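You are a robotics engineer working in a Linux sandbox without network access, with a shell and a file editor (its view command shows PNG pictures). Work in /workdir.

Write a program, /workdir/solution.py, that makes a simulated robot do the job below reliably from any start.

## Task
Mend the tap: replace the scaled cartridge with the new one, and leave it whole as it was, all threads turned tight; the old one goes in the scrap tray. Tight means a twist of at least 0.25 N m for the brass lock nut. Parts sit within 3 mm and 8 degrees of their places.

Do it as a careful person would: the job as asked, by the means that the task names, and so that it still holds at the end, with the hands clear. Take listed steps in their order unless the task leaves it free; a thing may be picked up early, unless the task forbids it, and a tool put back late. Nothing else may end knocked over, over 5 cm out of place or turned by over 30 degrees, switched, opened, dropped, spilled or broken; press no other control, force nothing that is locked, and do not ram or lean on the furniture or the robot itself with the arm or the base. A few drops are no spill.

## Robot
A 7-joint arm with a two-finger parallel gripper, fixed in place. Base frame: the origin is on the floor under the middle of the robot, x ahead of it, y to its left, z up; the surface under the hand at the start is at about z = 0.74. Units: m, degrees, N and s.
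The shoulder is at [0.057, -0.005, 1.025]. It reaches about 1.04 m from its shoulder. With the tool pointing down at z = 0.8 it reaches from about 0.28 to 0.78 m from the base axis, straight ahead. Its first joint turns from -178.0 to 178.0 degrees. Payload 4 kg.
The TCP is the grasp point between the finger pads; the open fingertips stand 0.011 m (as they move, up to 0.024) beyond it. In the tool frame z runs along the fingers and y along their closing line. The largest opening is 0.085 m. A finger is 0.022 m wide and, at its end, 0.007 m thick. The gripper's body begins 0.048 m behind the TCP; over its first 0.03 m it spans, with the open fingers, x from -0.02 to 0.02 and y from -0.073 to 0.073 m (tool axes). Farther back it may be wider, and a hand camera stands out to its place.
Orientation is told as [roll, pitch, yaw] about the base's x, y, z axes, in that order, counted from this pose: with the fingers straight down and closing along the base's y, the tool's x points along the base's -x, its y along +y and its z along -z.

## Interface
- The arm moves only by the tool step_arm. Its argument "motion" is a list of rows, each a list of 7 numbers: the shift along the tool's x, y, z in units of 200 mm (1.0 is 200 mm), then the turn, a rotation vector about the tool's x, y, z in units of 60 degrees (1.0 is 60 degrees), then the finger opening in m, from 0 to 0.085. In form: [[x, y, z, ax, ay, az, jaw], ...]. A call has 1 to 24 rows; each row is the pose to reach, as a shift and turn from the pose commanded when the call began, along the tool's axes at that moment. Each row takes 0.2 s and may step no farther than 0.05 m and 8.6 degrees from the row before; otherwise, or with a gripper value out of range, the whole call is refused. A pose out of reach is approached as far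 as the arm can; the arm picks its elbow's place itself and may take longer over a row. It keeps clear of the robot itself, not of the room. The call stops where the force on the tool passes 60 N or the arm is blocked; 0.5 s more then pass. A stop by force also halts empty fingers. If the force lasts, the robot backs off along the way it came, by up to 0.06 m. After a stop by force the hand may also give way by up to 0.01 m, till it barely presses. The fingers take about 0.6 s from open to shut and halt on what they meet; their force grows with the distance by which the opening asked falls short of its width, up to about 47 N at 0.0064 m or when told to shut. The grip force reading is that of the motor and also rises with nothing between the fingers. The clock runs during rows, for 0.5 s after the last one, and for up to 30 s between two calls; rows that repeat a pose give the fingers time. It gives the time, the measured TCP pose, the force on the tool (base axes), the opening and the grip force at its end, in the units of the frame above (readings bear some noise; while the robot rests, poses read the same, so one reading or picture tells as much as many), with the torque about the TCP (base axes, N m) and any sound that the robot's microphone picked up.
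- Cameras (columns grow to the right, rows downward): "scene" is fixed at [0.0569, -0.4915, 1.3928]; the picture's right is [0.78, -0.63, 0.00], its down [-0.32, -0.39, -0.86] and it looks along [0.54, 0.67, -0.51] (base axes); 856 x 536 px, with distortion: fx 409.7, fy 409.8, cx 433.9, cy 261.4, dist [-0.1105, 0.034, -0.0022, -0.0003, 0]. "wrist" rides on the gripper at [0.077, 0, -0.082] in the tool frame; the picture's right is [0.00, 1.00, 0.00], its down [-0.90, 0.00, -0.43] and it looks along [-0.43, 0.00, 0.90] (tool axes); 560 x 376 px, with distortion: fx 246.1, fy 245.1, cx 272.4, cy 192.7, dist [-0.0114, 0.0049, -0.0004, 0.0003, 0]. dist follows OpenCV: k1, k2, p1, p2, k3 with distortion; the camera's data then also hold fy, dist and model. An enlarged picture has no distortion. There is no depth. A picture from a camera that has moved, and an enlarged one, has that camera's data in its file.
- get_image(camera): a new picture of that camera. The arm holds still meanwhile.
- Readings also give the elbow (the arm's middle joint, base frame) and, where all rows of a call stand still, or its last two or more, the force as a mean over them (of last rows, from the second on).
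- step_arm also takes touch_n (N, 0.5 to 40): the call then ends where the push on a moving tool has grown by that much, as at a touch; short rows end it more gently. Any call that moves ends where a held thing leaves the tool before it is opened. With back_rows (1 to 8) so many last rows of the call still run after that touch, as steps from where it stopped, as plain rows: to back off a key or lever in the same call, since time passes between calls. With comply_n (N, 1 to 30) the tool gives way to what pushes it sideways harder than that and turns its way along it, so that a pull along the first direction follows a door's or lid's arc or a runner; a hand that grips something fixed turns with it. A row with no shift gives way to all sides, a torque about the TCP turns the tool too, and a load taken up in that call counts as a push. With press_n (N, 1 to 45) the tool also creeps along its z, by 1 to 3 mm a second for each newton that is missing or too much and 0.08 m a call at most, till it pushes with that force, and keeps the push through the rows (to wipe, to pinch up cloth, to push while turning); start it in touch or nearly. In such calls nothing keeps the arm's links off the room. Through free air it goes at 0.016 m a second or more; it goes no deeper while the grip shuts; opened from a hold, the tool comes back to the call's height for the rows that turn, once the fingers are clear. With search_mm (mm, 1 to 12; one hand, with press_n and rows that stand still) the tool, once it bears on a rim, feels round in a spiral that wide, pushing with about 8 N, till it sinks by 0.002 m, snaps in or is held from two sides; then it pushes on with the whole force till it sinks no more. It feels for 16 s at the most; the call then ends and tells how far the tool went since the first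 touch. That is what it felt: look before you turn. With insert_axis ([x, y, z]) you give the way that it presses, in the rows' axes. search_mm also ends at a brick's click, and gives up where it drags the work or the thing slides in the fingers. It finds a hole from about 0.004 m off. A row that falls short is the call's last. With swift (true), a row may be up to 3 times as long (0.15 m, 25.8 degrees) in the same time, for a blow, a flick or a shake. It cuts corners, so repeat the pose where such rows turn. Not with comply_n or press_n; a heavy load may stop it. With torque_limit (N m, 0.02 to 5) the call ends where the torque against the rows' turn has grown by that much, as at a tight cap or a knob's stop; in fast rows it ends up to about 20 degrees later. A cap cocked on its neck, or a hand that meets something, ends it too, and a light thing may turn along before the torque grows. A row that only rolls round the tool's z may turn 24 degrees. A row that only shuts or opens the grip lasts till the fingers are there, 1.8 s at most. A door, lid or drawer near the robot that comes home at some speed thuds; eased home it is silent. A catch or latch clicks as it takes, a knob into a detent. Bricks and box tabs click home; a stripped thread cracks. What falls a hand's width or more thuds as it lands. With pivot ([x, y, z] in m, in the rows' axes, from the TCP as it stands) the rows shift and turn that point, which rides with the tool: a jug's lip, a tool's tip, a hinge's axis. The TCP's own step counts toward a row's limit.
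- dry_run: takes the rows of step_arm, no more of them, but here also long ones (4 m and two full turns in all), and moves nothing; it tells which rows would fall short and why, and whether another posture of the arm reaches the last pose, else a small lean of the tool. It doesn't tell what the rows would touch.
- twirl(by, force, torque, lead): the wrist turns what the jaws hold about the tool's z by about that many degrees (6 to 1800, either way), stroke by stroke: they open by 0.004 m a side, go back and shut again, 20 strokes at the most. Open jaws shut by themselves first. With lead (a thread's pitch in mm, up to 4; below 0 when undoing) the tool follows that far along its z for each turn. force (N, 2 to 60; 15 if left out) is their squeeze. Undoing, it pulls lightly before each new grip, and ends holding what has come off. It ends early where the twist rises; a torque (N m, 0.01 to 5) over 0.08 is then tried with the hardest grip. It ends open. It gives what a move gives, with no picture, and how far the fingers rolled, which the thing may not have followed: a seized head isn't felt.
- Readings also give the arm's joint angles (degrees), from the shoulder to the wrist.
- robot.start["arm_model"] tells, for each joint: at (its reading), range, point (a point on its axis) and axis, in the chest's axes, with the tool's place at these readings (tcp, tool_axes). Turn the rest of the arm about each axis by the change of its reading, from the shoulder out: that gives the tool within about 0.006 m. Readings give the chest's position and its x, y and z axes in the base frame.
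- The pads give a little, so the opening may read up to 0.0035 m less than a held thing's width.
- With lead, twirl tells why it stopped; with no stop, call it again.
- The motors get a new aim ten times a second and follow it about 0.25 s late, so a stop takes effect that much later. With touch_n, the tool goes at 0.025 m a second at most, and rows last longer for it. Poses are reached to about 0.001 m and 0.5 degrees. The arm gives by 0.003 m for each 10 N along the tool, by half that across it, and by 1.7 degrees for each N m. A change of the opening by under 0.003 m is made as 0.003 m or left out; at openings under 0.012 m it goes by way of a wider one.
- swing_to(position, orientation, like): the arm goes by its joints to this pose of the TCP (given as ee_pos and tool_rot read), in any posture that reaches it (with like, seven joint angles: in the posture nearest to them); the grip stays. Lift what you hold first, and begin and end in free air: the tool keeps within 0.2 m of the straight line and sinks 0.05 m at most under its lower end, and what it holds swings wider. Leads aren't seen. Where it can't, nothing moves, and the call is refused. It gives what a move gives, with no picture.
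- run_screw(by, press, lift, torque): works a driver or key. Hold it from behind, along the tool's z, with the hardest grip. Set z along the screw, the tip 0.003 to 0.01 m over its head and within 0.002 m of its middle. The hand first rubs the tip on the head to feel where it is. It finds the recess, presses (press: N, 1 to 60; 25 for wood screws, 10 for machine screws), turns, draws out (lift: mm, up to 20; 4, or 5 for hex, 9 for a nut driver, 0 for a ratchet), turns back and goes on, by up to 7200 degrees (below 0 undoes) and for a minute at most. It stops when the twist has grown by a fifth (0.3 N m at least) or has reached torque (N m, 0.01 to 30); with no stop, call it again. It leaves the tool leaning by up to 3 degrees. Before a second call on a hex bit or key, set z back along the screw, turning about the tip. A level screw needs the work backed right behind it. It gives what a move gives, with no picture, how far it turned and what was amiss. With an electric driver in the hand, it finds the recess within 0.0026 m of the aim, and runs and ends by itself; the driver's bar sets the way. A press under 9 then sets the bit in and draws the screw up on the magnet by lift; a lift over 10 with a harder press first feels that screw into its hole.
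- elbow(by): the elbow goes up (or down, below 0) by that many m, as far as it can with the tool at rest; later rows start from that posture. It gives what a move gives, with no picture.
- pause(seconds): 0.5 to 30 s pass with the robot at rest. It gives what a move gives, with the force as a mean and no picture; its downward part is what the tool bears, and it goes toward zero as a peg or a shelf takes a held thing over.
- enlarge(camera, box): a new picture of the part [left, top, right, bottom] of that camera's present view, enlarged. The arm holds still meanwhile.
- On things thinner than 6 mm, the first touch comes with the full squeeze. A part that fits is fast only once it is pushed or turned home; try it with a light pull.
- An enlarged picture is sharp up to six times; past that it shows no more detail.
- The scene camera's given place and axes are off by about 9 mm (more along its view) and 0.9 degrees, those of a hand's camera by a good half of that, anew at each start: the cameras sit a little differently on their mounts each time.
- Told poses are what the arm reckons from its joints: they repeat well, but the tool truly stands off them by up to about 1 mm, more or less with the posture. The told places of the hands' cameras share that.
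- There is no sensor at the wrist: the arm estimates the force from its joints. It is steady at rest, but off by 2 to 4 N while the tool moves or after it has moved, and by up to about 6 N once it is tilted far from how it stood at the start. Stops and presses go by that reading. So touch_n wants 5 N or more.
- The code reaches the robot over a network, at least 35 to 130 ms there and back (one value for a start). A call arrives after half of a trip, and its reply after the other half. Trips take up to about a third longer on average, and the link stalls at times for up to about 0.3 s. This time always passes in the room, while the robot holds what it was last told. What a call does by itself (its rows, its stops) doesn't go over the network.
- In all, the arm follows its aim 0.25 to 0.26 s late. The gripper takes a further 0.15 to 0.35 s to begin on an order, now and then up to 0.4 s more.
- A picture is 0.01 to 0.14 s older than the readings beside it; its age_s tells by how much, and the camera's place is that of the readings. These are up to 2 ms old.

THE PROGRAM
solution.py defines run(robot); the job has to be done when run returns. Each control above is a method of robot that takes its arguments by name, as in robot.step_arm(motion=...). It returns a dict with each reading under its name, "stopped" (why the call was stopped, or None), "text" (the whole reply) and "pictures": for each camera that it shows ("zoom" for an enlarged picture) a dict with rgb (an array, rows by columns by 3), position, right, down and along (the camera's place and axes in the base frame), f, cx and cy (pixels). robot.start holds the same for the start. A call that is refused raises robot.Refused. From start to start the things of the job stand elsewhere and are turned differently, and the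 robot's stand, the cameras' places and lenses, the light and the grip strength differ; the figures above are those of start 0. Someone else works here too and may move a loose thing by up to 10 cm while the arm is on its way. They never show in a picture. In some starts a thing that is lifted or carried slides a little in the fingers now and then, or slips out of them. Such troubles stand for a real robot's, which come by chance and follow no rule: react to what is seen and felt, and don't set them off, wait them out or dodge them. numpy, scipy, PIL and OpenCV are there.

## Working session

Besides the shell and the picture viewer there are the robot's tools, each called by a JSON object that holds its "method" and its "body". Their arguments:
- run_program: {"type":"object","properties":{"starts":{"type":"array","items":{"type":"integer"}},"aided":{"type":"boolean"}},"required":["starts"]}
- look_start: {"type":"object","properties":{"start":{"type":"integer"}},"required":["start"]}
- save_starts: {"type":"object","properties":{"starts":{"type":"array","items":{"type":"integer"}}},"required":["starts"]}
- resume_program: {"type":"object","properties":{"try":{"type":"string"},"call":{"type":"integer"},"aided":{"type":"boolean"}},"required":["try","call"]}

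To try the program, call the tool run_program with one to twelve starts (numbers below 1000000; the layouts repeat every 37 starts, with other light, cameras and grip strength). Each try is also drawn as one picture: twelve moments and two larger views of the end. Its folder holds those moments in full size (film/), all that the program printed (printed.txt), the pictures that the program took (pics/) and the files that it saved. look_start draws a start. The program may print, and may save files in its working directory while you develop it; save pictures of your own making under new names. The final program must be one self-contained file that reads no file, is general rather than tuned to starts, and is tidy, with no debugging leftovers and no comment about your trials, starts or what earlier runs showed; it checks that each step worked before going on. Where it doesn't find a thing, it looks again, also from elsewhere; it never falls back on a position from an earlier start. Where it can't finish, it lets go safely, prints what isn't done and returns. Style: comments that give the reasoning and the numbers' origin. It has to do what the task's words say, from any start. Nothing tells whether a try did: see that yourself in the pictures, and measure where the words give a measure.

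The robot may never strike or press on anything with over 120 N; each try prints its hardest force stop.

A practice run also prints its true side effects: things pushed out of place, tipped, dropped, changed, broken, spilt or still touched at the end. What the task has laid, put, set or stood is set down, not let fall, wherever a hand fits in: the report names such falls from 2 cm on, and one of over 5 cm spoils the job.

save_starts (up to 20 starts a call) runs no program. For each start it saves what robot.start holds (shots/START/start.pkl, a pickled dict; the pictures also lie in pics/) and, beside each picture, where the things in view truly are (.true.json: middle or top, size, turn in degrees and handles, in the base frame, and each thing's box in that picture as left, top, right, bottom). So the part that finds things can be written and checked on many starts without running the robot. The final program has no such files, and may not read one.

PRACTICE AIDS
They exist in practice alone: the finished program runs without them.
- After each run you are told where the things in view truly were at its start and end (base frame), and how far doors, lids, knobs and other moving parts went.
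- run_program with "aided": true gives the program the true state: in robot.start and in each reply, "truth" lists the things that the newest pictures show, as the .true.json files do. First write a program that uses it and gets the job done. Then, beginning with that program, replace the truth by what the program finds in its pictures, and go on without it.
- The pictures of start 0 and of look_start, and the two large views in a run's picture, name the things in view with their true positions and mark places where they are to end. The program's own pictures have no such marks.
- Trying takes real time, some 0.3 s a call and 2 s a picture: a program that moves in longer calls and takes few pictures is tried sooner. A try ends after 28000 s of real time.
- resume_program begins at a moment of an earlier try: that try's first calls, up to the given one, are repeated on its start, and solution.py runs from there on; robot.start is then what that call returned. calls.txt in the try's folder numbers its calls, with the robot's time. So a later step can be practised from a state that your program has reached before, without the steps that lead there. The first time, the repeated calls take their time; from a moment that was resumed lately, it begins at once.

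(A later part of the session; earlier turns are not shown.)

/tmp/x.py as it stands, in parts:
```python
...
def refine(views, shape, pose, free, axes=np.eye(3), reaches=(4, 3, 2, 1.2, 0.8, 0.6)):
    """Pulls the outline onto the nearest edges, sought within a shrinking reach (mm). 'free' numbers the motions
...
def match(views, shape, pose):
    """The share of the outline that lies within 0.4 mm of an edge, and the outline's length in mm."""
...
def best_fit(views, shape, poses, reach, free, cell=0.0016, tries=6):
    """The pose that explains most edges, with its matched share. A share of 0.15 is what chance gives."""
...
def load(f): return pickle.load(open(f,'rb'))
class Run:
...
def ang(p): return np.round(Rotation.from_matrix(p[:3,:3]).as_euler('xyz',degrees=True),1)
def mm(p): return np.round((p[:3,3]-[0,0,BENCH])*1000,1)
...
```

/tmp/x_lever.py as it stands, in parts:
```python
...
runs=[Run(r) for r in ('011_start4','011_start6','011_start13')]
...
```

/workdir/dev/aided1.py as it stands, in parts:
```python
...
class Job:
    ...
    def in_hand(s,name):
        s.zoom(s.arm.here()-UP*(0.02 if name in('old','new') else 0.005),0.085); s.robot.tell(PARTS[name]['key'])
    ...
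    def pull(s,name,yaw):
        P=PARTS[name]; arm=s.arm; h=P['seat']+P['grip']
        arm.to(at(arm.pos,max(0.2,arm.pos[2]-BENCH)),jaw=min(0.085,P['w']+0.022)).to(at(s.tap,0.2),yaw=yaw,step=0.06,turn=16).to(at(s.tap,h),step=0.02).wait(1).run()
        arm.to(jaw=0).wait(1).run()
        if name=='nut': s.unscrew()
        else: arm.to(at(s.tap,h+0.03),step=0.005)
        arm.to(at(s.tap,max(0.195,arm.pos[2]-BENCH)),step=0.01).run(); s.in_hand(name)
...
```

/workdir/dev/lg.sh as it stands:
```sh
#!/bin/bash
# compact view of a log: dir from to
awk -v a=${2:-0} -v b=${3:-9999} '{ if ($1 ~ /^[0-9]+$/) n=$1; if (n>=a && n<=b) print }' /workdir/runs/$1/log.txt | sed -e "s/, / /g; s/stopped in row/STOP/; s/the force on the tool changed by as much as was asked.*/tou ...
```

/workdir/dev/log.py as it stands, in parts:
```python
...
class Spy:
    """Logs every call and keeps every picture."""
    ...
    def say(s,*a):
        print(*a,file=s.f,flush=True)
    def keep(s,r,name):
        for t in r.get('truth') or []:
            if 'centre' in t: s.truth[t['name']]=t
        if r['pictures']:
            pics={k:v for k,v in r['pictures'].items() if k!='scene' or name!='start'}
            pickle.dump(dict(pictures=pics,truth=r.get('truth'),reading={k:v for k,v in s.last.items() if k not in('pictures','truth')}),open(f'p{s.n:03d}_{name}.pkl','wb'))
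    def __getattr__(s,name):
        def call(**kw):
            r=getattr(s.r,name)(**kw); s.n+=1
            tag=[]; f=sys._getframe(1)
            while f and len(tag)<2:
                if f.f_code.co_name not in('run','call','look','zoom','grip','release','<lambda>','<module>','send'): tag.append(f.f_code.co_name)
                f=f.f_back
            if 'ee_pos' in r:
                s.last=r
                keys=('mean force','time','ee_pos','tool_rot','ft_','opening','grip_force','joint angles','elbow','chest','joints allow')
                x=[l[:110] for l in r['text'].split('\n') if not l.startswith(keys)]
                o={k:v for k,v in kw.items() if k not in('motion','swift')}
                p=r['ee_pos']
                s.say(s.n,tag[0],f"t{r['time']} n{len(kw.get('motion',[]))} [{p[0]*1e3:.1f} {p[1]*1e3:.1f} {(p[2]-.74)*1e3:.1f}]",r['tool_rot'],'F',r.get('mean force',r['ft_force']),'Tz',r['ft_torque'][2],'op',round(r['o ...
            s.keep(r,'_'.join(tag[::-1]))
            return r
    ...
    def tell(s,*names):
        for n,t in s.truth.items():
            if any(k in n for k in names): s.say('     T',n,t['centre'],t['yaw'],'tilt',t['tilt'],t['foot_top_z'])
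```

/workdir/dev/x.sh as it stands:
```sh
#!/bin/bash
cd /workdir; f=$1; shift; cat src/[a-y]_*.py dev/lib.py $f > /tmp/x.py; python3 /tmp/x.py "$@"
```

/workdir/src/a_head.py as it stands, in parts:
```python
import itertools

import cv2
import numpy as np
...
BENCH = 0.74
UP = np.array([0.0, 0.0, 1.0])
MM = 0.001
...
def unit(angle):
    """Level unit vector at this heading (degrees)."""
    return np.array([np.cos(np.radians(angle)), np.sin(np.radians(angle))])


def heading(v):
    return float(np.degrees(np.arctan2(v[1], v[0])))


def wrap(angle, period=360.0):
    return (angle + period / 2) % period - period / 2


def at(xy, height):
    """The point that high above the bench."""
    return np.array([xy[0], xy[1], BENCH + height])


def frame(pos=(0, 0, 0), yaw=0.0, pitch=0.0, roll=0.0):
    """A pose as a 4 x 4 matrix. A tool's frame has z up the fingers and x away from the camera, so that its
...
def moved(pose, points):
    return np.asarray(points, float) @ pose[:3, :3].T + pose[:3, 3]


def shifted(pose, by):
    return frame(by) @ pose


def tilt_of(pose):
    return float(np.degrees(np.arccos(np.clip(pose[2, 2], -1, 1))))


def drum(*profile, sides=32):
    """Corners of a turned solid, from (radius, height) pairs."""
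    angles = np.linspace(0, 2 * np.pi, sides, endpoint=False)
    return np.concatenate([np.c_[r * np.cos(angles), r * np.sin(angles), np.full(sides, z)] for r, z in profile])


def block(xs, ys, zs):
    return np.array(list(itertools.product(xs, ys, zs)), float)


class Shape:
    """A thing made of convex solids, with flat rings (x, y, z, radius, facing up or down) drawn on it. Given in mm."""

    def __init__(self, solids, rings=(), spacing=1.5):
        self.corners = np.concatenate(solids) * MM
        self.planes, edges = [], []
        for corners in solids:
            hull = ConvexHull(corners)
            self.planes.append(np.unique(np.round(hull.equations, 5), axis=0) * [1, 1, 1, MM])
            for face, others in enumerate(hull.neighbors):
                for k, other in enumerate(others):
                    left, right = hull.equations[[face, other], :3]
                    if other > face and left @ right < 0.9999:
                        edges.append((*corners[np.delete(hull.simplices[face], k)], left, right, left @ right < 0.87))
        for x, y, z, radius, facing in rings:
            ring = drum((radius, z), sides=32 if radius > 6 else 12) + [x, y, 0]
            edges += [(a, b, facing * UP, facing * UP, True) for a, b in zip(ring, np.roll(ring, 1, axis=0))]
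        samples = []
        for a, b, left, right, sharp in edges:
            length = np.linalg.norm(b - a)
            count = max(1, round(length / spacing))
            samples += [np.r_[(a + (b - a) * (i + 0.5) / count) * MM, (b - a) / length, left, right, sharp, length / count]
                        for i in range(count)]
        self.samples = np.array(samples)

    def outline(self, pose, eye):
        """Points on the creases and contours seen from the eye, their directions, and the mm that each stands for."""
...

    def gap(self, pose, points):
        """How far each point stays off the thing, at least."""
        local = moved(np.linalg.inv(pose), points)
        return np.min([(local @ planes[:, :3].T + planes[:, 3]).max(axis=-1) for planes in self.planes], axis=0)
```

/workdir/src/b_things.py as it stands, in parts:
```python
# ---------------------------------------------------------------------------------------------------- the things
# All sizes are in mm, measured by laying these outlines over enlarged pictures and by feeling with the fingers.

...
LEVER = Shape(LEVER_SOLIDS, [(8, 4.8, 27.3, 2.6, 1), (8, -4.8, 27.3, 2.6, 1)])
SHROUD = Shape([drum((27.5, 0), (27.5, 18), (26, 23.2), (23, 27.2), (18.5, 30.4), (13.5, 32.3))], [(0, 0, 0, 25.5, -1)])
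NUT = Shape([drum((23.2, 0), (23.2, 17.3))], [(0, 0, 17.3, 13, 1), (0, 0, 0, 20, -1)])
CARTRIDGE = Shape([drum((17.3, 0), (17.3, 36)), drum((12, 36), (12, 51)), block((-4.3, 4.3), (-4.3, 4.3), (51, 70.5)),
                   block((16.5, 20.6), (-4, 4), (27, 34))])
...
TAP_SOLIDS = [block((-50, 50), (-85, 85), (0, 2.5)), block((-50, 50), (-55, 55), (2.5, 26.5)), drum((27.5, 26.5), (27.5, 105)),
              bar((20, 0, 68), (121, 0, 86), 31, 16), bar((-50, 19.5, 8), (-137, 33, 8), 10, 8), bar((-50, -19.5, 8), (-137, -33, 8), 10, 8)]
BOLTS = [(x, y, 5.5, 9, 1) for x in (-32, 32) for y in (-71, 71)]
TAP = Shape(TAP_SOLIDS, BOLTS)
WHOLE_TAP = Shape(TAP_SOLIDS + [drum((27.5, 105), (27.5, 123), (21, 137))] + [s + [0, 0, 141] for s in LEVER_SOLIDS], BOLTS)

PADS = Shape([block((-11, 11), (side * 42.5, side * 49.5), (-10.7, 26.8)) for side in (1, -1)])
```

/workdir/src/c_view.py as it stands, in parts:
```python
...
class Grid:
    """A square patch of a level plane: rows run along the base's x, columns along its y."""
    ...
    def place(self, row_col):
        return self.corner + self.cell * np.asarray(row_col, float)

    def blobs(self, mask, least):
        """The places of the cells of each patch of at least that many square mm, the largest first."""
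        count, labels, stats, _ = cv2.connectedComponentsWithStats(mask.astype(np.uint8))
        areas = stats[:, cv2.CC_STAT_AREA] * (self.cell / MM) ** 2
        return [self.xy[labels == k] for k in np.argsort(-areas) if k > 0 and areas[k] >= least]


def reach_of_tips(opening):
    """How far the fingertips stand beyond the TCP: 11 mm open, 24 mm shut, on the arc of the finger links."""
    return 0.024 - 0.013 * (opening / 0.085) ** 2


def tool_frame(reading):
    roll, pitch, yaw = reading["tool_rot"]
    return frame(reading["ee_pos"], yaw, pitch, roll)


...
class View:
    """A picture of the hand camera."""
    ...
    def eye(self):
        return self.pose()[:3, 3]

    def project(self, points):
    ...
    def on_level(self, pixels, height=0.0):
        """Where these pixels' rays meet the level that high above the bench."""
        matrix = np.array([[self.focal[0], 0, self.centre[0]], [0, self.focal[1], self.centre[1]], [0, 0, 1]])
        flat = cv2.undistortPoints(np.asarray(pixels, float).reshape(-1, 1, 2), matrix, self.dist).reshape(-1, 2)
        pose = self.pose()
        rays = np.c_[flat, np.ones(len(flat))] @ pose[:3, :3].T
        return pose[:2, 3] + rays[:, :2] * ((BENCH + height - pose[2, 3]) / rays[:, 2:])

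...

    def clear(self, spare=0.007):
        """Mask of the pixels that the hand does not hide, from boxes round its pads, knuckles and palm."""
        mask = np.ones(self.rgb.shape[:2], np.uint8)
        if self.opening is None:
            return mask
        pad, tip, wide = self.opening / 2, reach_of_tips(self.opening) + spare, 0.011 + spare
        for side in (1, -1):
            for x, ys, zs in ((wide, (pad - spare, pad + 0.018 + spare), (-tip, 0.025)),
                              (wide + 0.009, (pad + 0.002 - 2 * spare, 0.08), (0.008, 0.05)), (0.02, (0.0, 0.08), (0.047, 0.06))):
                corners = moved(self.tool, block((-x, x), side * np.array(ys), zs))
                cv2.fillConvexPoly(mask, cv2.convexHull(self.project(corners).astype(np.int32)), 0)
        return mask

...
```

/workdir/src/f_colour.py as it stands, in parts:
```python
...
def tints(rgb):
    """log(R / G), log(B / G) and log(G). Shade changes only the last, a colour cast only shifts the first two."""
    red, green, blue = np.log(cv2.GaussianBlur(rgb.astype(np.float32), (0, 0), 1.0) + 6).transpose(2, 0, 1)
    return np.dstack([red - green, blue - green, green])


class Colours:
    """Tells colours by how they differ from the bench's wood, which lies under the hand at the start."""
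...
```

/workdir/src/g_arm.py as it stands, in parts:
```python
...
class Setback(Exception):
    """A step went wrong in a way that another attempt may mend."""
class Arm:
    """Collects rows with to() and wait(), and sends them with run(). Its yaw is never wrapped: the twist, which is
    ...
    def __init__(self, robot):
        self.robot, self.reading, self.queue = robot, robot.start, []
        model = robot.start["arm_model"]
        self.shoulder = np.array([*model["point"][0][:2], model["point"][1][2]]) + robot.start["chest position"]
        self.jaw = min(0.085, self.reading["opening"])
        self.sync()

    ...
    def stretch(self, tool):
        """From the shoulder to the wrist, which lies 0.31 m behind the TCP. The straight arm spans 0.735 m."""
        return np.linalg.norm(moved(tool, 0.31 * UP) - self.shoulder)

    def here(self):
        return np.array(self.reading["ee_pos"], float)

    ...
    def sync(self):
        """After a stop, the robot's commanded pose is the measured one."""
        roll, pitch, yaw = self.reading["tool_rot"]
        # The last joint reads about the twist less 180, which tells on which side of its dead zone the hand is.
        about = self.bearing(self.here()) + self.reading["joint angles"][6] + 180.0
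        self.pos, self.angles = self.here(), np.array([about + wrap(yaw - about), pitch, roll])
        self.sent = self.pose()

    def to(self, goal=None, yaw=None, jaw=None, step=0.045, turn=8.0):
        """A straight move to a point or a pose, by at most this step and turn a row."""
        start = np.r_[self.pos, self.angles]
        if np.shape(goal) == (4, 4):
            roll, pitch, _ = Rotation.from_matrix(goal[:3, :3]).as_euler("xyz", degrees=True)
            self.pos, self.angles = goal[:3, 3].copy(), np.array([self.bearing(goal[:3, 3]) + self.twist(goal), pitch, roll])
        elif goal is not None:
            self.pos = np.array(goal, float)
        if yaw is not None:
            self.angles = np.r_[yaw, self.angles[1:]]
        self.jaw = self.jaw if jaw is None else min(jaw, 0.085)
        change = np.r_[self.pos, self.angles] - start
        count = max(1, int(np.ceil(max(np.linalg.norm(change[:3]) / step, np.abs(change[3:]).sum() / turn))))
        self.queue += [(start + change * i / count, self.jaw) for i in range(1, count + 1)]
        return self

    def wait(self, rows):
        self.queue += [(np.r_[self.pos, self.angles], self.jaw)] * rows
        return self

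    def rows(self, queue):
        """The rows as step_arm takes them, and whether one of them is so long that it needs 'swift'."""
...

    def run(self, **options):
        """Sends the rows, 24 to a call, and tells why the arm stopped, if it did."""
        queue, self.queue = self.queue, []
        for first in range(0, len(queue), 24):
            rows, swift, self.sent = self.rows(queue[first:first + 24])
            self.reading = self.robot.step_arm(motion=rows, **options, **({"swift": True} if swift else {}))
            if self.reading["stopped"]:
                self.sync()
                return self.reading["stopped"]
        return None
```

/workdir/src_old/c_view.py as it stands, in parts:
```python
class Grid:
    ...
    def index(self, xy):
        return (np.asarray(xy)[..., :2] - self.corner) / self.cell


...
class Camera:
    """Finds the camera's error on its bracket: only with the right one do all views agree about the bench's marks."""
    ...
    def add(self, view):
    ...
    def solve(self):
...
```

View /workdir/pics/a.png

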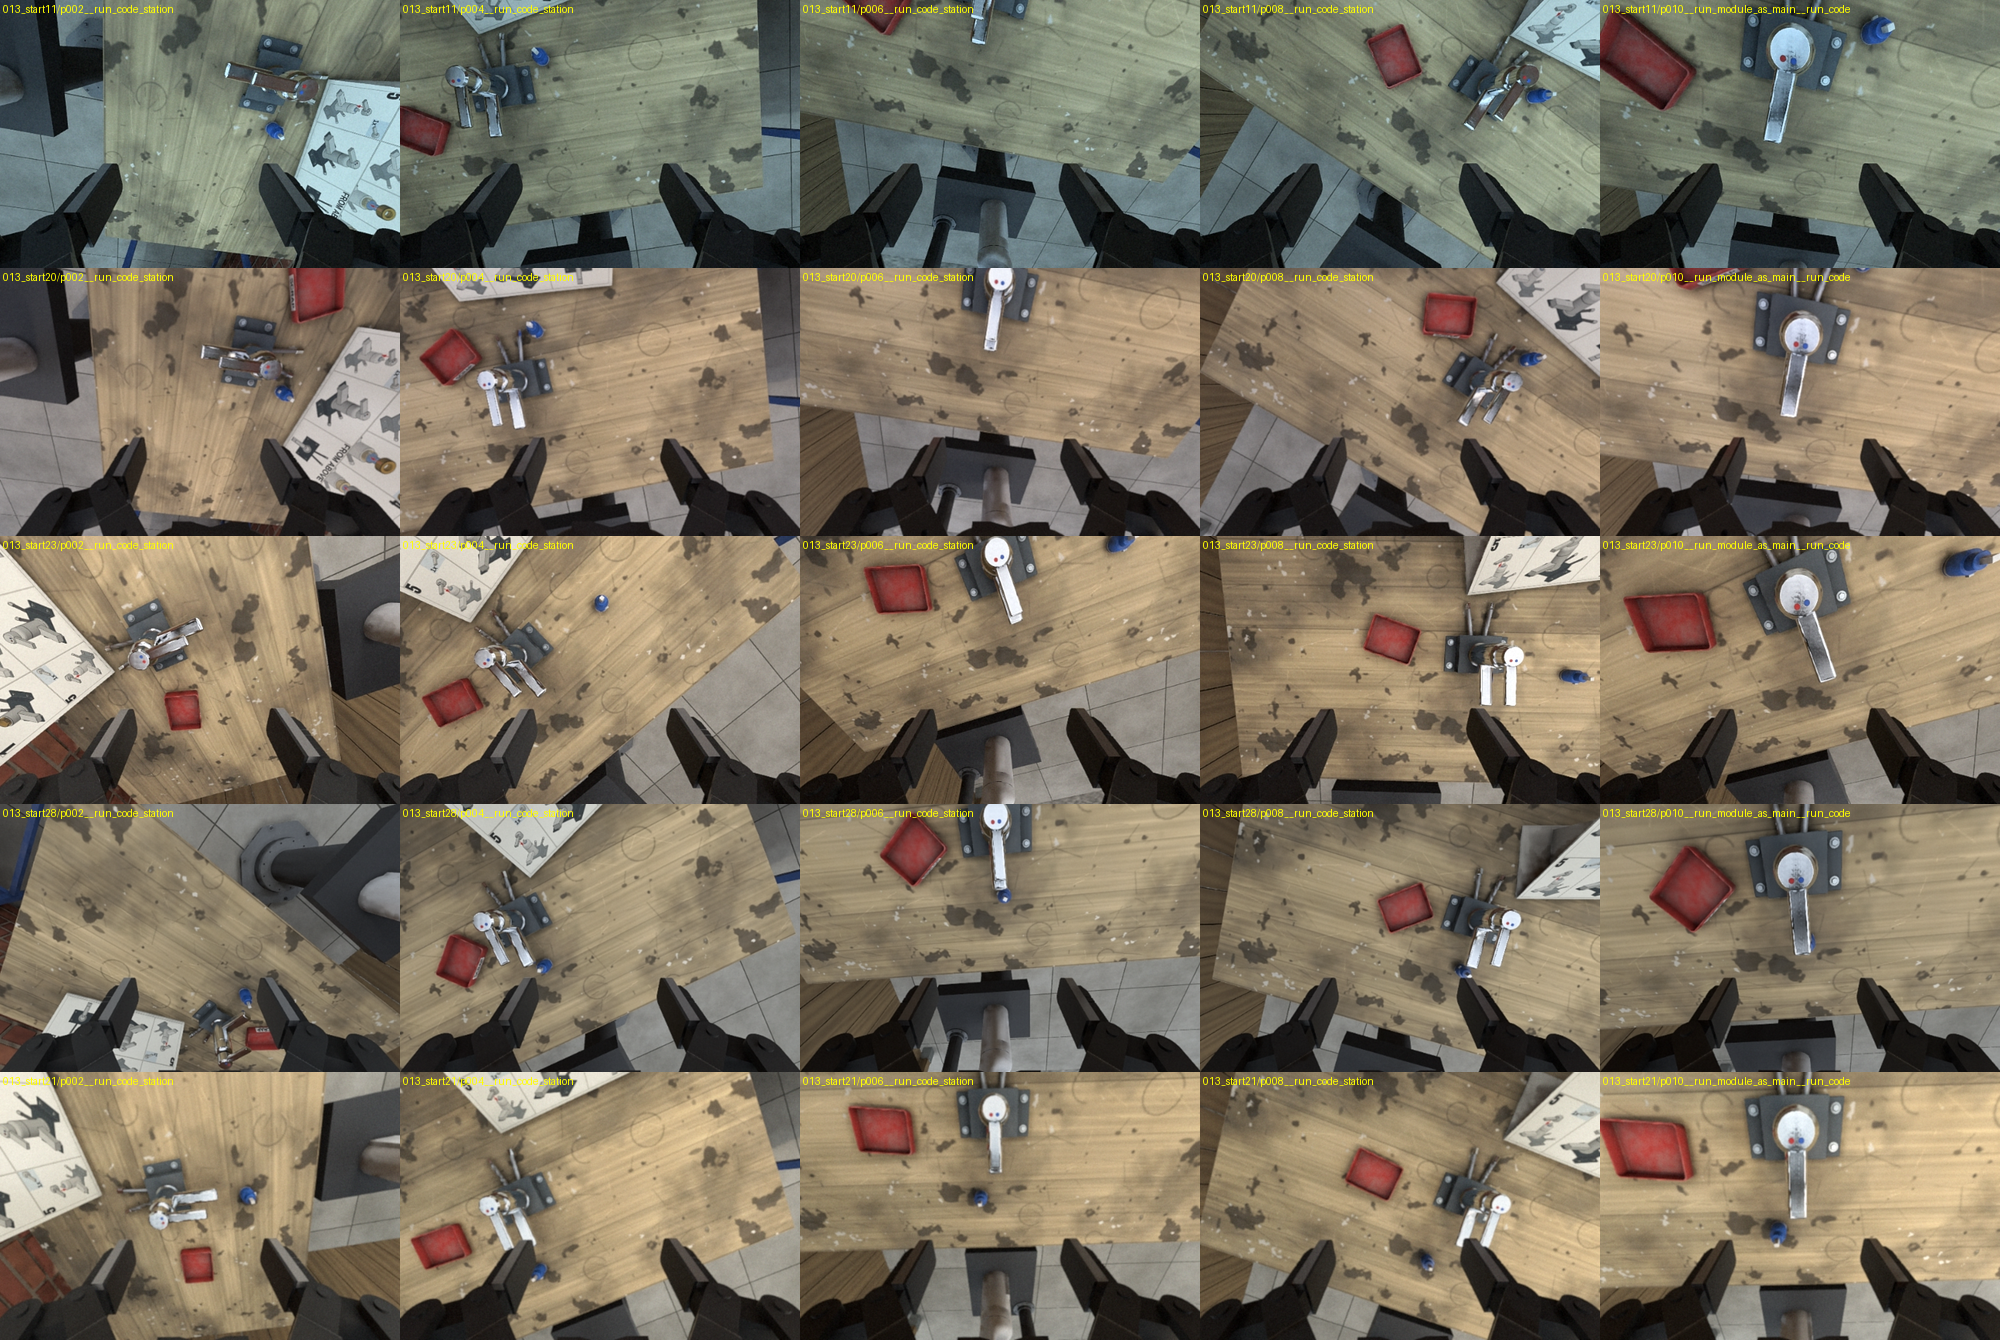

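```bash
cd /workdir; for r in 011_start4 011_start13; do dev/lg.sh $r 57 126 230 | grep -v "  T " | grep -E "screw|insert" | cut -c1-190 | sed 's/ q7 [-0-9]*//' | awk 'NR<=6 || NR>=19' ; echo; done | head -70
```

```text
57 insert t117.2 n12 [150.2 -550.4 147.9] [-0.3 -0.1 128.9] F [-0.8 0.3 1.8] Tz 0.22 op 23.7 42 {'touch_n': 7} ['STOP 12: touch
59 insert t118.9 n5 [150.3 -550.3 148.0] [0.2 0.4 128.9] F [-0.94 0.87 13.79] Tz 0.35 op 23.7 42  
61 insert t120.9 n5 [149.8 -549.4 200.4] [0.3 0.5 128.9] F [0.5 0.8 -0.3] Tz 0.08 op 44.5 0  
68 insert t133.3 n21 [149.8 -549.9 153.2] [0 -0.5 -115.8] F [-0.47 0.74 1.33] Tz 0.3 op 48.8 42  
70 insert t135.5 n7 [150.1 -550.8 133.9] [0.1 0.2 -115.8] F [0.9 -1.3 0] Tz 0.31 op 48.8 42 {'touch_n': 7} ['STOP 7: touch
72 screw t136.4 n1 [150.1 -550.8 133.9] [0.2 0.1 -115.8] F [1.7 -4.6 4.0] Tz 0.33 op 48.8 41  
89 screw t186.5 n10 [149.3 -551.2 127.8] [-0.2 0.4 32.5] F [-0.1 -2.3 1.5] Tz 0.07 op 48.3 42 {'torque_limit': 0.45} ['STOP 5: the torque grew by the amount asked; the commanded pose 
90 screw t188.1 n5 [149.9 -549.8 199.9] [0 -0.1 32.6] F [-1.2 0.5 -0.5] Tz 0.18 op 66.9 0  
97 insert t199.4 n16 [150.1 -549.7 151.9] [-0.1 0 99.6] F [-0.24 -0.19 -0.09] Tz 0.26 op 55.2 41  
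99 insert t201.8 n8 [149.6 -550.6 128.5] [-0.1 0 99.6] F [-0.2 -0.4 1.8] Tz 0.16 op 55.2 42 {'touch_n': 7} ['STOP 8: touch
101 insert t203.5 n5 [150.0 -550.8 128.4] [0 0.3 99.6] F [-1.72 0.44 13.74] Tz 0.17 op 55.2 42  
102 insert t205.0 n5 [150.4 -551.2 128.1] [0 0.7 99.6] F [-2.08 3.7 23.76] Tz 0.09 op 55.2 42  
103 insert t206.6 n5 [150.5 -551.7 124.3] [0.3 0.8 99.6] F [-3.36 6.29 28.39] Tz 0.33 op 55.2 41  
105 insert t208.9 n8 [150.0 -550.6 126.0] [-0.1 0.1 99.6] F [0.01 -2.03 -0.87] Tz 0.13 op 55.2 41  
106 insert t211.0 n6 [150.8 -549.4 200.4] [-0.1 0.1 99.6] F [0.7 -0.1 -0.3] Tz 0.14 op 74.9 0  
113 insert t220.6 n12 [149.9 -549.3 185.1] [0.3 -0.1 89.7] F [-0.54 -0.36 -0.7] Tz 0.22 op 41.9 42  
115 insert t222.2 n7 [150.6 -549.1 177.2] [-0.2 -0.2 89.7] F [0.1 0.8 1.6] Tz 0.26 op 41.9 42 {'touch_n': 7} ['STOP 5: touch
117 insert t225.2 n3 [150.0 -548.4 166.8] [0 0.2 90.2] F [-1.23 2.22 7.23] Tz 0.14 op 41.9 41 {'press_n': 10 'search_mm': 3} ['the tool went since the first touch: [-0.0005 0.0003 -0.
119 insert t226.9 n5 [150.1 -548.4 166.6] [0.2 0.1 90.3] F [-3.39 7.56 17.6] Tz 0.18 op 41.9 41  
120 insert t228.5 n5 [150.1 -548.5 166.4] [0.2 0.4 90.3] F [-4.42 10.89 27.28] Tz 0.21 op 41.9 42  
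121 insert t230.1 n5 [150.4 -550.0 160.4] [0.1 0.8 90.2] F [-3.86 7.94 27.47] Tz 0.27 op 41.9 40  ['heard: snap']
123 insert t232.1 n7 [150.3 -550.1 160.2] [0.1 0.5 90.2] F [-0.75 -1.08 -3.29] Tz 0.25 op 41.9 41  
124 insert t233.7 n4 [149.8 -550.1 200.3] [0.2 0.1 90.2] F [-0.8 0.9 -1.3] Tz 0.19 op 61.6 0  

57 insert t118.2 n12 [599.7 49.7 147.1] [0.4 -0.3 -60.2] F [-1.1 -0.2 -0.5] Tz 0.34 op 23.5 40 {'touch_n': 7} ['STOP 12: touch
59 insert t120.0 n5 [600.8 49.4 147.0] [0 0.3 -60.1] F [-4.82 -0.77 10.72] Tz 0.26 op 23.5 40  
61 insert t122.1 n5 [600.7 49.6 199.9] [0 0.3 -60.1] F [-0.3 -0.5 -1.5] Tz 0.05 op 44.3 0  
68 insert t135.5 n23 [600.3 49.9 153.1] [0 0.5 -29.7] F [-0.14 0.68 -0.21] Tz 0.31 op 48.3 40  
70 insert t137.5 n7 [599.8 50.1 139.3] [-0.2 -0.1 -29.7] F [-1.4 0.9 0.5] Tz 0.22 op 48.3 39 {'touch_n': 7} ['STOP 6: touch
72 screw t138.4 n1 [599.8 50.1 139.3] [-0.2 -0.2 -29.6] F [-5.3 0.7 6.1] Tz 0.17 op 48.3 40  
89 screw t188.0 n10 [600.1 49.9 132.7] [0.1 0 121.0] F [-0.8 -0.2 1.5] Tz -0.05 op 48.7 40 {'torque_limit': 0.45} ['STOP 4: the torque grew by the amount asked; the commanded pose is 
90 screw t189.7 n5 [600.2 50.0 200.1] [0.1 0 121.1] F [-2.0 0.5 -0.6] Tz 0.17 op 65.9 0  
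97 insert t200.3 n14 [599.8 50.1 151.9] [-0.2 0.1 -174.3] F [-1.03 0.3 -1.16] Tz 0.11 op 55.2 39  
99 insert t202.7 n8 [600.1 50.1 128.3] [-0.2 0 -174.3] F [-1.2 0.7 -0.1] Tz 0.32 op 55.2 39 {'touch_n': 7} ['STOP 8: touch
101 insert t204.5 n5 [600.7 50.2 128.2] [0.3 0.1 -174.3] F [-3.55 0.02 14.04] Tz 0.24 op 55.2 39  
102 insert t206.1 n5 [600.8 50.3 127.9] [0.6 0.3 -174.3] F [-6.82 -1.03 25.59] Tz 0.25 op 55.2 39  
103 insert t207.7 n5 [601.1 50.5 120.4] [0.5 0.4 -174.7] F [-4.61 0.27 24.51] Tz 0.01 op 54.8 40  ['heard: snap']
105 insert t209.8 n7 [601.2 50.5 120.4] [0.6 0.2 -174.7] F [3.26 2.65 -3.23] Tz -0.03 op 54.8 40  
106 insert t212.2 n6 [599.8 50.1 200.4] [0.1 -0.1 -174.2] F [-1.5 -0.1 0.1] Tz 0.12 op 75.6 0  
113 insert t222.6 n13 [600.3 50.3 185.2] [0.2 -0.2 179.8] F [-0.86 0.08 -0.92] Tz 0.28 op 42.0 40  
115 insert t224.4 n7 [599.2 49.7 174.2] [0.2 -0.2 179.8] F [-2.7 -0.5 -0.6] Tz 0.17 op 42.0 39 {'touch_n': 7} ['STOP 6: touch
117 insert t227.3 n3 [597.6 50.2 168.5] [-0.1 0.8 179.4] F [-3.45 0.02 4.49] Tz 0.11 op 42.0 39 {'press_n': 10 'search_mm': 3} ['the tool went since the first touch: [-0.0014 0.0005 -
119 insert t229.2 n6 [597.9 50.3 168.0] [0 -0.1 178.8] F [-9.94 -2.31 16.56] Tz -0.32 op 42.0 40  
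120 insert t230.8 n5 [599.5 50.3 165.4] [0.2 0.3 179.3] F [-9.6 -2.43 22.96] Tz 0.12 op 42.0 40  
121 insert t232.5 n5 [601.2 50.2 157.5] [0.2 0.2 179.4] F [-3.62 -0.97 20.47] Tz 0.26 op 41.6 39  
123 insert t234.6 n7 [601.2 50.1 158.7] [0 0 179.4] F [1.82 1.22 -1.97] Tz 0.2 op 41.6 39  
124 insert t237.0 n5 [599.9 50.1 200.1] [0 0 179.4] F [-0.3 0.7 0.3] Tz 0.16 op 62.8 0  
```

```bash
cd /workdir; python3 - <<'E'
s=open('src/a_head.py').read()
s=s.replace('''        self.corners = np.concatenate(solids) * MM
''','''        self.solids = [corners * MM for corners in solids]
        self.corners = np.concatenate(self.solids)
''')
s=s.replace('''class Shape:''','''def lattice(xs, ys, zs):
    """Points at most 14 mm apart that fill a box."""
    return block(*(np.linspace(low, high, 2 + int(abs(high - low) / 14)) for low, high in (xs, ys, zs)))


class Shape:''')
s=s.replace('''    def gap(self, pose, points):''','''    def resting(self, pose, level=0.0):
        """The pose, raised or lowered till the thing just touches the level that high above the bench."""
        return shifted(pose, (BENCH + level - moved(pose, self.corners)[:, 2].min()) * UP)

    def gap(self, pose, points):''')
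s=s.replace("import itertools\n","import itertools\nfrom collections import namedtuple\n")
open('src/a_head.py','w').write(s)
s=open('src/c_view.py').read()
a=s.index('def reach_of_tips'); b=s.index('def tool_frame')
s=s[:a]+s[b:]
s=s.replace('''    def clear(self, spare''','''    def covered(self, shape, pose):
        """Mask of the pixels that a thing covers."""
        mask = np.zeros(self.rgb.shape[:2], np.uint8)
        for corners in shape.solids:
            cv2.fillConvexPoly(mask, cv2.convexHull(self.project(moved(pose, corners)).astype(np.int32)), 1)
        return mask

    def clear(self, spare''')
s=s.replace('''    def blobs(self''','''    def cells(self, xy):
        return tuple(np.clip(np.rint((np.asarray(xy) - self.corner) / self.cell).astype(int), 0, self.size - 1).T)

    def blobs(self''')
s=s.replace('''def tool_frame''','''def disc(size):
    return cv2.getStructuringElement(cv2.MORPH_ELLIPSE, (size, size))


def tool_frame''')
open('src/c_view.py','w').write(s)
s=open('src/b_things.py').read()
s=s.replace('''TAP = Shape(TAP_SOLIDS, BOLTS)''','''TAP = Shape(TAP_SOLIDS + [drum((21, 105), (21, 122))], BOLTS)''')
s=s.replace('''PADS = Shape(''','''TRAY = Shape([block((-65, 65), (side * 47, side * 50), (0, 30)) for side in (1, -1)]
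             + [block((side * 62, side * 65), (-50, 50), (0, 30)) for side in (1, -1)])
TRAY_FLOOR, DECK = 0.004, 0.0265

# The leaflet leans back from its lower edge, which runs along y; the room behind it counts as taken.
LEAFLET = Shape([np.concatenate([block((-195, 0), (-215, 215), [0]), block((-195, -132), (-215, 215), [268])])], spacing=50)

PADS = Shape(''')
s=s.rstrip()+'''

# width: where the pads grip; span: what they must open round; seat: its foot's height on the tap; entry: the height
# at which its foot is clear of the tap; low, high: the stretch of its axis that the fingertips may reach;
# rests: the (pitch, roll) in which it can lie. The lever also rests on its tip, and with the hub's side down.
Part = namedtuple("Part", "shape width span seat entry low high rests")
ROUND = [(0, 0), (180, 0), (90, 0)]
PARTS = {
    "lever": Part(LEVER, 0.042, 0.042, 0.141, 0.156, 0.0032, 0.0235, [(0, 0), (17, 0), (-2, 180), (6.7, 90), (6.7, -90)]),
    "shroud": Part(SHROUD, 0.055, 0.055, 0.105, 0.156, 0.0034, 0.022, ROUND),
    "nut": Part(NUT, 0.048, 0.048, 0.108, 0.156, 0.0026, 0.0147, ROUND),
    "old cartridge": Part(CARTRIDGE, 0.024, 0.036, 0.085, 0.122, 0.039, 0.07, [(0, 0), (90, 0)]),
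    "new cartridge": Part(CARTRIDGE, 0.024, 0.036, 0.085, 0.122, 0.039, 0.07, [(0, 0), (90, 0)]),
}
OLD, NEW = "old cartridge", "new cartridge"


def reach_of_tips(opening):
    """How far the fingertips stand beyond the TCP: 11 mm open, 24 mm shut, on the arc of the finger links."""
    return 0.024 - 0.013 * (opening / 0.085) ** 2


def hand_points(opening):
    """Points that fill the fingers, knuckles, palm, camera and wrist, in the tool's frame."""
    pad, tip = opening / MM / 2, reach_of_tips(opening) / MM
    half = np.concatenate([lattice((-11, 11), (pad, pad + 7), (-tip, 37 - tip)), lattice((-14, 14), (pad + 7, pad + 24), (30 - tip, 48)),
                           lattice((-22, 22), (0, 64 + pad / 4), (48, 78)), lattice((-100, -55), (0, 26), (68, 110)),
                           lattice((-92, -50), (0, 48), (150, 195))])
    wrist = drum(*((45 + z / 30, z) for z in range(80, 360, 20)), sides=16)
    return np.concatenate([half, half * [1, -1, 1], wrist]) * MM


def grasp(part, pose, yaw, pitch):
    """The tool's pose to hold a part. The point of the pads that is 11 mm from their tip and from either side lies
    on the part's axis, as deep as their corners may go."""
    tool = frame((0, 0, 0), yaw, pitch)
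    along = tool[:3, 2] @ pose[:3, 2]
    corner = 0.011 * (abs(along) + np.sqrt(max(0.0, 1 - along ** 2)))
    height = part.low + corner if along > -0.1 else part.high - corner
    return shifted(tool, moved(pose, height * UP) + tool[:3, 2] * (reach_of_tips(part.width) - 0.011))


'''
open('src/b_things.py','w').write(s)
s=open('src/g_arm.py').read()
a=s.index('    def to(self'); b=s.index('    def wait(self')
s=s[:a]+'''    def state(self, pose):
        roll, pitch, _ = Rotation.from_matrix(pose[:3, :3]).as_euler("xyz", degrees=True)
        return np.r_[pose[:3, 3], self.bearing(pose[:3, 3]) + self.twist(pose), pitch, roll]

    def to(self, goal=None, yaw=None, jaw=None, step=0.045, turn=8.0):
        """A straight move to a point or a pose, by at most this step and turn a row."""
        start = np.r_[self.pos, self.angles]
        end = self.state(goal) if np.ndim(goal) == 2 else np.r_[self.pos if goal is None else goal, self.angles]
        end[3] = end[3] if yaw is None else yaw
        self.pos, self.angles, self.jaw = end[:3], end[3:], self.jaw if jaw is None else min(jaw, 0.085)
        count = max(1, int(np.ceil(max(np.linalg.norm((end - start)[:3]) / step, np.abs((end - start)[3:]).sum() / turn))))
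        self.queue += [(start + (end - start) * i / count, self.jaw) for i in range(1, count + 1)]
        return self

'''+s[b:]
s=s.replace('''        queue, self.queue = self.queue, []
''','''        queue, self.queue, self.heard = self.queue, [], ""
''').replace('''            if self.reading["stopped"]:
''','''            self.heard += self.reading.get("heard", "")
            if self.reading["stopped"]:
''').replace("self.robot, self.reading, self.queue = robot, robot.start, []","self.robot, self.reading, self.queue, self.heard = robot, robot.start, [], \"\"")
s=s.replace('''    def run(self, **options):''','''    def reaches(self, pose):
        """Asks the robot whether its joints allow this pose."""
        reply = self.robot.dry_run(motion=self.rows([(self.state(pose), self.jaw)])[0])
        return "fall short" not in reply["text"]

    def run(self, **options):''')
open('src/g_arm.py','w').write(s)
E
cat > src/h_bench.py <<'E'
# ---------------------------------------------------------------------------------------------------- the bench

class Bench:
    """Knows where everything is, looks for it, and moves the hand clear of it."""

    def __init__(self, robot):
        self.robot, self.arm, self.camera = robot, Arm(robot), Camera(robot.start)
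        self.latest = View(robot.start["pictures"]["wrist"], self.camera, robot.start["opening"])
        self.colours = Colours(self.latest)
        self.tap = self.tray = self.leaflet = self.inland = None
        self.places = {}  # the poses of the parts that are neither held nor lost
        self.held = self.in_hand = None  # the held part's name, and its pose in the tool's frame
        self.stations, self.at_start = [], []

    # ------------------------------------------------------------------ moving

    def things(self):
        fixed = [(TAP, self.tap), (TRAY, self.tray), (LEAFLET, self.leaflet)]
        return [thing for thing in fixed if thing[1] is not None] + [(PARTS[n].shape, pose) for n, pose in self.places.items()]

    def room(self, tool, opening, laden=True):
        """The least gap between the hand with its load and the things. Fingertips may come 10 mm nearer to the bench."""
        points = moved(tool, hand_points(opening))
        if self.held and laden:
            points = np.concatenate([points, moved(tool @ self.in_hand, PARTS[self.held].shape.filling)])
        return min([points[:, 2].min() - BENCH + 0.01] + [shape.gap(pose, points).min() for shape, pose in self.things()])

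    def raised(self, tool, height):
        """The pose at that z or above, drawn toward the base as far as the arm's length demands."""
        tool = shifted(tool, max(0.0, height - tool[2, 3]) * UP)
        while self.arm.stretch(tool) > 0.728:
            tool = shifted(tool, np.r_[-0.002 * unit(self.arm.bearing(tool[:3, 3])), 0])
        return tool

    def fits(self, tool, opening, gap=0.004):
        """Whether the hand can come down to this pose, 40 degrees off the last joint's ends and off the elbow's."""
        return (40 <= self.arm.twist(tool) <= 320 and 0.3 < self.arm.stretch(tool) < 0.727
                and self.room(tool, opening, laden=False) > gap and moved(tool, hand_points(opening))[:, 2].min() > BENCH + MM
                and all(self.room(self.raised(tool, tool[2, 3] + rise), opening, laden=False) > gap for rise in (0.02, 0.05, 0.1))
                and (tilt_of(tool) < 20 or self.arm.reaches(tool)))

    def go(self, **options):
        """Runs the collected rows. Tells whether they ended at the touch or torque asked for; any other stop is a setback."""
        stopped = self.arm.run(**options)
        if stopped and self.held and "left the tool" in stopped:
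            self.arm.wait(2).run()
        if self.held and self.arm.reading["opening"] < 0.005:
            name, self.held = self.held, None
            raise Setback(f"the {name} slipped out of the fingers")
        if stopped and not (options and "asked" in stopped):
            raise Setback(stopped)
        return bool(stopped)

    def travel(self, goal, jaw=None):
        """Goes to a pose by the lowest way that clears everything by 12 mm, so that a load is never high up."""
        arm, start = self.arm, self.arm.pose()
        opening = PARTS[self.held].width if self.held else max(arm.jaw, jaw or 0.0)
        for height in np.arange(min(start[2, 3], goal[2, 3]), BENCH + 0.44, 0.015):
            up, down = self.raised(start, height), self.raised(goal, height)
            count = 3 + int(np.linalg.norm(up[:3, 3] - down[:3, 3]) / 0.015 + abs(arm.twist(up) - arm.twist(down)) / 12)
            way = np.linspace(arm.state(up), arm.state(down), count)[1:-1]
            if all(self.room(frame(state[:3], *state[3:]), opening) > 0.012 for state in way):
                break
        pace = {"step": 0.035, "turn": 12.0} if self.held else {"step": 0.065, "turn": 18.0}
        if up[2, 3] > start[2, 3] + MM:
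            arm.to(up, **pace).wait(1)
        arm.to(down, jaw=jaw, **pace)
        if down[2, 3] > goal[2, 3] + MM:
            arm.wait(1).to(goal, **pace)
        arm.wait(2)
        self.go()

    # ------------------------------------------------------------------ looking

    def look(self):
        return View(self.robot.get_image(camera="wrist")["pictures"]["wrist"], self.camera, self.arm.reading["opening"])

    def zoom(self, point, size):
        """An enlarged picture that is 'size' metres high at this point."""
        wide = self.latest
        wide.told = tool_frame(self.arm.reading) @ self.camera.in_tool
        whole = np.array(wide.rgb.shape[1::-1], float)
        half = whole / 2 * min(1.0, wide.focal[1] * size / np.linalg.norm(point - wide.eye()) / whole[1])
        middle = np.clip(wide.project(point), half, whole - half)
        reply = self.robot.enlarge(camera="wrist", box=[int(v) for v in np.r_[middle - half, middle + half]])
        return View(reply["pictures"]["zoom"], self.camera, self.arm.reading["opening"])

    def hover(self, xy, heights, yaw=None):
        """Brings the camera over a place, at the first of these heights where the hand has room."""
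        outward = self.arm.bearing(xy) + 180
        opening = PARTS[self.held].width if self.held else 0.085
        for height, pitch, turned in itertools.product(heights, (0, 15, 30, 45), (outward if yaw is None else yaw, outward)):
            tool = frame((0, 0, 0), turned, pitch)
            tool = shifted(tool, at(xy, height) - moved(tool, self.camera.in_tool[:3, 3]))
            if self.room(tool, opening) > 0.012 and self.fits(tool, opening, 0.01):
                return self.travel(tool, None if self.held else 0.085)
        raise Setback("the camera can't get over the place")

    def station(self, bearing, pitch, twist=180):
        """From 0.4 m up and 0.5 m out, a picture covers a metre of the bench, and the hand passes over the leaflet."""
        return frame(at(self.arm.shoulder[:2] + 0.49 * unit(bearing), 0.4), bearing + twist, pitch)

    def view_from(self, station):
        self.travel(station, None if self.held else 0.085)
        return self.look()

    def spot_tap(self, view):
        """The tap's rough pose, from its dark plate and then its outline, of which 0.3 matches in a wide picture."""
        for cells in self.colours.patches(view, "dark", 2500, 0.02)[:3]:
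            poses = [frame(at(cells.mean(axis=0), 0), yaw) for yaw in range(0, 360, 10)]
            pose, share = best_fit([view], WHOLE_TAP, poses, 0.07, [0, 1, 5], 0.004, 3)
            if share > 0.26 and match([view], WHOLE_TAP, pose)[1] > 900:
                return pose
        return None

    def spot_tray(self, views):
        """Notes the tray's pose if one of the views shows it, and tells whether one did."""
        found = []
        for view in views:
            for cells in self.colours.patches(view, "red", 4000, 0.02)[:2]:
                poses = [frame(at(cells.mean(axis=0), 0), yaw) for yaw in range(0, 180, 6)]
                pose, share = best_fit([view], TRAY, poses, 0.04, [0, 1, 5], 0.003, 3)
                if pose is not None and len(cells) > 1500:
                    found.append((share * match([view], TRAY, pose)[1], pose))
        if found:
            self.tray = max(found, key=lambda f: f[0])[1]
        return bool(found)

    def map_bench(self, views):
        """Notes how far each place lies from the bench's edges, and where the leaflet stands."""
        grid = Grid(self.tap[:3, 3], 0.7, 0.004)
        votes, paper = np.zeros((2, grid.size, grid.size), int)
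        for view in views:
            masks = self.colours.masks(view)
            beside = 1 - cv2.dilate(view.covered(WHOLE_TAP, self.tap), disc(11))
            votes += 3 * view.flat(masks["wood"] * beside, grid) - view.flat(view.clear() * beside, grid).astype(int)
            paper |= cv2.morphologyEx(view.flat(masks["paper"] * beside, grid), cv2.MORPH_OPEN, disc(5))
        # Closing by 0.2 m fills in stains and things.
        top = cv2.morphologyEx(cv2.medianBlur((votes > 0).astype(np.uint8), 7), cv2.MORPH_CLOSE, disc(51))
        self.inland = grid, cv2.distanceTransform(top, cv2.DIST_L2, 5) * grid.cell
        local = moved(np.linalg.inv(self.tap), np.dstack([grid.xy, np.zeros_like(paper)]))
        behind = cv2.morphologyEx((paper * (local[..., 0] < -0.05)).astype(np.uint8), cv2.MORPH_CLOSE, disc(9))
        sheets = [c for c in grid.blobs(behind, 8000) if np.linalg.norm(c - self.tap[:2, 3], axis=1).min() < 0.4]
        if sheets:
            # The lower edge stands on the bench, so all views agree on it: it is the longest side that faces forward.
            hull = sheets[0][ConvexHull(sheets[0]).vertices]
            facing = [(np.linalg.norm(b - a), heading(b - a) - 90) for a, b in zip(hull, np.roll(hull, -1, axis=0))]
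            front = heading(self.tap[:, 0])
            yaw = max(facing, key=lambda f: f[0] * (abs(wrap(f[1] - front)) < 40))[1]
            ahead, aside = sheets[0] @ unit(yaw), sheets[0] @ unit(yaw + 90)
            ends = aside[ahead > ahead.max() - 0.02]
            # Where only a part of the edge was seen, its end nearer to the tap is the sure one.
            near, far = sorted((ends.min(), ends.max()), key=lambda end: abs(end - self.tap[:2, 3] @ unit(yaw + 90)))
            self.leaflet = frame(at(ahead.max() * unit(yaw) + (near + 0.21 * np.sign(far - near)) * unit(yaw + 90), 0), yaw)

    def survey(self):
        arm = self.arm
        bearing, side = arm.bearing(arm.pos), 90 if arm.twist(arm.pose()) < 180 else 270
        views = [View(self.robot.start["pictures"]["wrist"], self.camera, arm.jaw), self.view_from(self.station(bearing, 0, side))]
        self.tap = self.spot_tap(views[1])
        self.tap = self.spot_tap(views[0]) if self.tap is None else self.tap
        for turn in (0, 40, -40, 80, -80):
            if self.tap is None:
                self.tap = self.spot_tap(self.view_from(self.station(bearing + turn, 18)))
        if self.tap is None:
            raise Setback("the tap is nowhere to be seen")
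        self.places = {name: self.seat(name) for name in ("lever", "shroud", "nut", OLD)}
        middle = arm.bearing(self.tap[:3, 3])
        side = 22 if wrap(arm.bearing(arm.pos) - middle) > 0 else -22
        self.stations = [self.station(middle + side, 15), self.station(middle, 28), self.station(middle - side, 15)]
        self.at_start = [self.view_from(station) for station in self.stations]
        self.hover(self.tap[:2, 3], (0.35, 0.39), heading(self.tap[:, 0]))
        self.stations.append(arm.pose())
        self.at_start.append(self.look())
        views += self.at_start
        for view in views:
            self.camera.add(view)
        self.camera.solve()
        close = self.zoom(moved(self.tap, (0.01, 0, 0.03)), 0.22)
        tap, share = best_fit([close], WHOLE_TAP, [self.tap @ frame(yaw=turn) for turn in (-3, 0, 3)], 0.03, [0, 1, 5])
        if share < 0.3:
            raise Setback("the tap doesn't look as it should")
        self.move_tap(tap)
        self.map_bench(views)
        self.spot_tray(self.at_start)
        leads = self.blue_leads(self.at_start)
        if leads:
            self.places[NEW] = frame(at(leads[0], 0))

    def seat(self, name):
        return self.tap @ frame(PARTS[name].seat * UP)

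    def on_tap(self, name):
        return name in self.places and np.linalg.norm(self.places[name][:3, 3] - self.seat(name)[:3, 3]) < 0.01

    def move_tap(self, pose):
        mounted = [name for name in PARTS if self.on_tap(name)]
        self.tap = pose
        self.places.update({name: self.seat(name) for name in mounted})

    def level(self, xy):
        """The height of what a part would lie on at this place."""
        for pose, half, height in ((self.tray, (0.062, 0.047), TRAY_FLOOR), (self.tap, (0.05, 0.055), DECK)):
            if pose is not None and (np.abs(moved(np.linalg.inv(pose), at(xy, 0))[:2]) < half).all():
                return height
        return 0.0

    def blue_leads(self, views):
        """Where the new cartridge may be, the largest patch first. The lever's blue dot is too small to count."""
        patches = [cells for view in views for cells in self.colours.patches(view, "blue", 300, 0.025)]
        return self.distinct([cells.mean(axis=0) for cells in sorted(patches, key=len, reverse=True) if len(cells) < 1500])

    def change_leads(self, views):
        """Where the bench looks other than it did from the same stations at the start, apart from known things."""
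        grid, patches = Grid(self.tap[:3, 3], 0.7, 0.002), []
        for now, then in zip(views, self.at_start):
            known = np.max([now.covered(shape, pose) for shape, pose in self.things() + [(WHOLE_TAP, self.tap)]], axis=0)
            valid = now.flat(now.clear() * (1 - cv2.dilate(known, disc(7))), grid, 0.0) * then.flat(then.clear(), grid, 0.0)
            valid = cv2.erode(valid, disc(5)) * (self.inland[1][self.inland[0].cells(grid.xy)].T > 0) > 0
            change = now.flat(tints(now.rgb), grid) - then.flat(tints(then.rgb), grid)
            change = np.abs(change - np.median(change[valid], axis=0)) @ [1.0, 1.0, 0.6]
            mask = cv2.morphologyEx(((change > 0.25) & valid).astype(np.uint8), cv2.MORPH_CLOSE, disc(7))
            # The change lies on the bench in this map; a part's middle is 15 mm above it.
            patches += [(len(cells), now.on_level(now.project(at(cells.mean(axis=0), 0)), 0.015)[0])
                        for cells in grid.blobs(cv2.morphologyEx(mask, cv2.MORPH_OPEN, disc(3)), 300)]
        return self.distinct([xy for _, xy in sorted(patches, key=lambda p: -p[0])])

    def distinct(self, leads):
        kept = []
        for xy in leads:
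            if np.linalg.norm(xy - self.arm.shoulder[:2]) < 0.95 and all(np.linalg.norm(xy - other) > 0.04 for other in kept):
                kept.append(xy)
        return kept

    def rest_poses(self, name, xy):
        """Every way in which the part can lie with its middle at this place."""
        part, poses = PARTS[name], []
        for pitch, roll in part.rests:
            for yaw in [0] if part.rests is ROUND and pitch != 90 else range(0, 360, 6 if name == "lever" else 10):
                pose = frame((0, 0, 0), yaw, pitch, roll)
                corners = moved(pose, part.shape.corners)
                middle = (corners.min(axis=0) + corners.max(axis=0))[:2] / 2 * (name == "lever" or pitch == 90)
                poses.append(part.shape.resting(shifted(pose, at(xy - middle, 0)), self.level(xy)))
        return poses

    def examine(self, name, xy, yaw=None):
        """Looks closely for a part near a place. Notes its pose and gives the picture if it is there."""
        part = PARTS[name]
        for _ in range(2):
            self.hover(xy, (0.22, 0.26, 0.3, 0.35), yaw)
            view = self.zoom(at(xy, 0.02), 0.19 if name == "lever" else 0.125)
            pose, share = best_fit([view], part.shape, self.rest_poses(name, xy), 0.032, [0, 1, 5], tries=10)
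            if share < 0.3:
                return None
            corners = moved(pose, part.shape.corners)
            middle = (corners.min(axis=0) + corners.max(axis=0)) / 2
            blue = self.colours.masks(view)["blue"][view.covered(part.shape, pose) > 0].mean()
            others = [PARTS[other].shape.gap(place, middle[None])[0] for other, place in self.places.items() if other != name]
            if (blue > 0.25) != (name == NEW) or min(others, default=1.0) < 0.003:
                return None
            self.places[name] = pose
            if np.linalg.norm(middle[:2] - xy) < 0.022:
                break
            xy = middle[:2]
        return view

    def find(self, name):
        """Finds a loose part: where it was left, or else anywhere on the bench. Gives the picture, or None."""
        if name in self.places:
            pose = self.places[name]
            lever = name == "lever"
            view = self.examine(name, moved(pose, (0.037 * lever, 0, 0.01))[:2], heading(pose[:, 0]) if lever else None)
            if view:
                return view
            del self.places[name]
        views = [self.view_from(station) for station in self.stations]
        self.spot_tray(views)
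        for xy in (self.blue_leads(views) if name == NEW else self.change_leads(views))[:6]:
            view = self.examine(name, xy)
            if view:
                return view
        return None


E
python3 - <<'E'
s=open('/workdir/src/a_head.py').read()
s=s.replace('''        self.samples = np.array(samples)
''','''        self.samples = np.array(samples)
        self.filling = self.samples[::max(1, len(samples) // 300), :3]
''')
open('/workdir/src/a_head.py','w').write(s)
E
cat > src/i_job.py <<'E'
# ---------------------------------------------------------------------------------------------------- handling parts

class Hands(Bench):
    """Picks parts up, turns them the right way up and sets them down."""

    def opening_for(self, name):
        """9 mm to spare on each side."""
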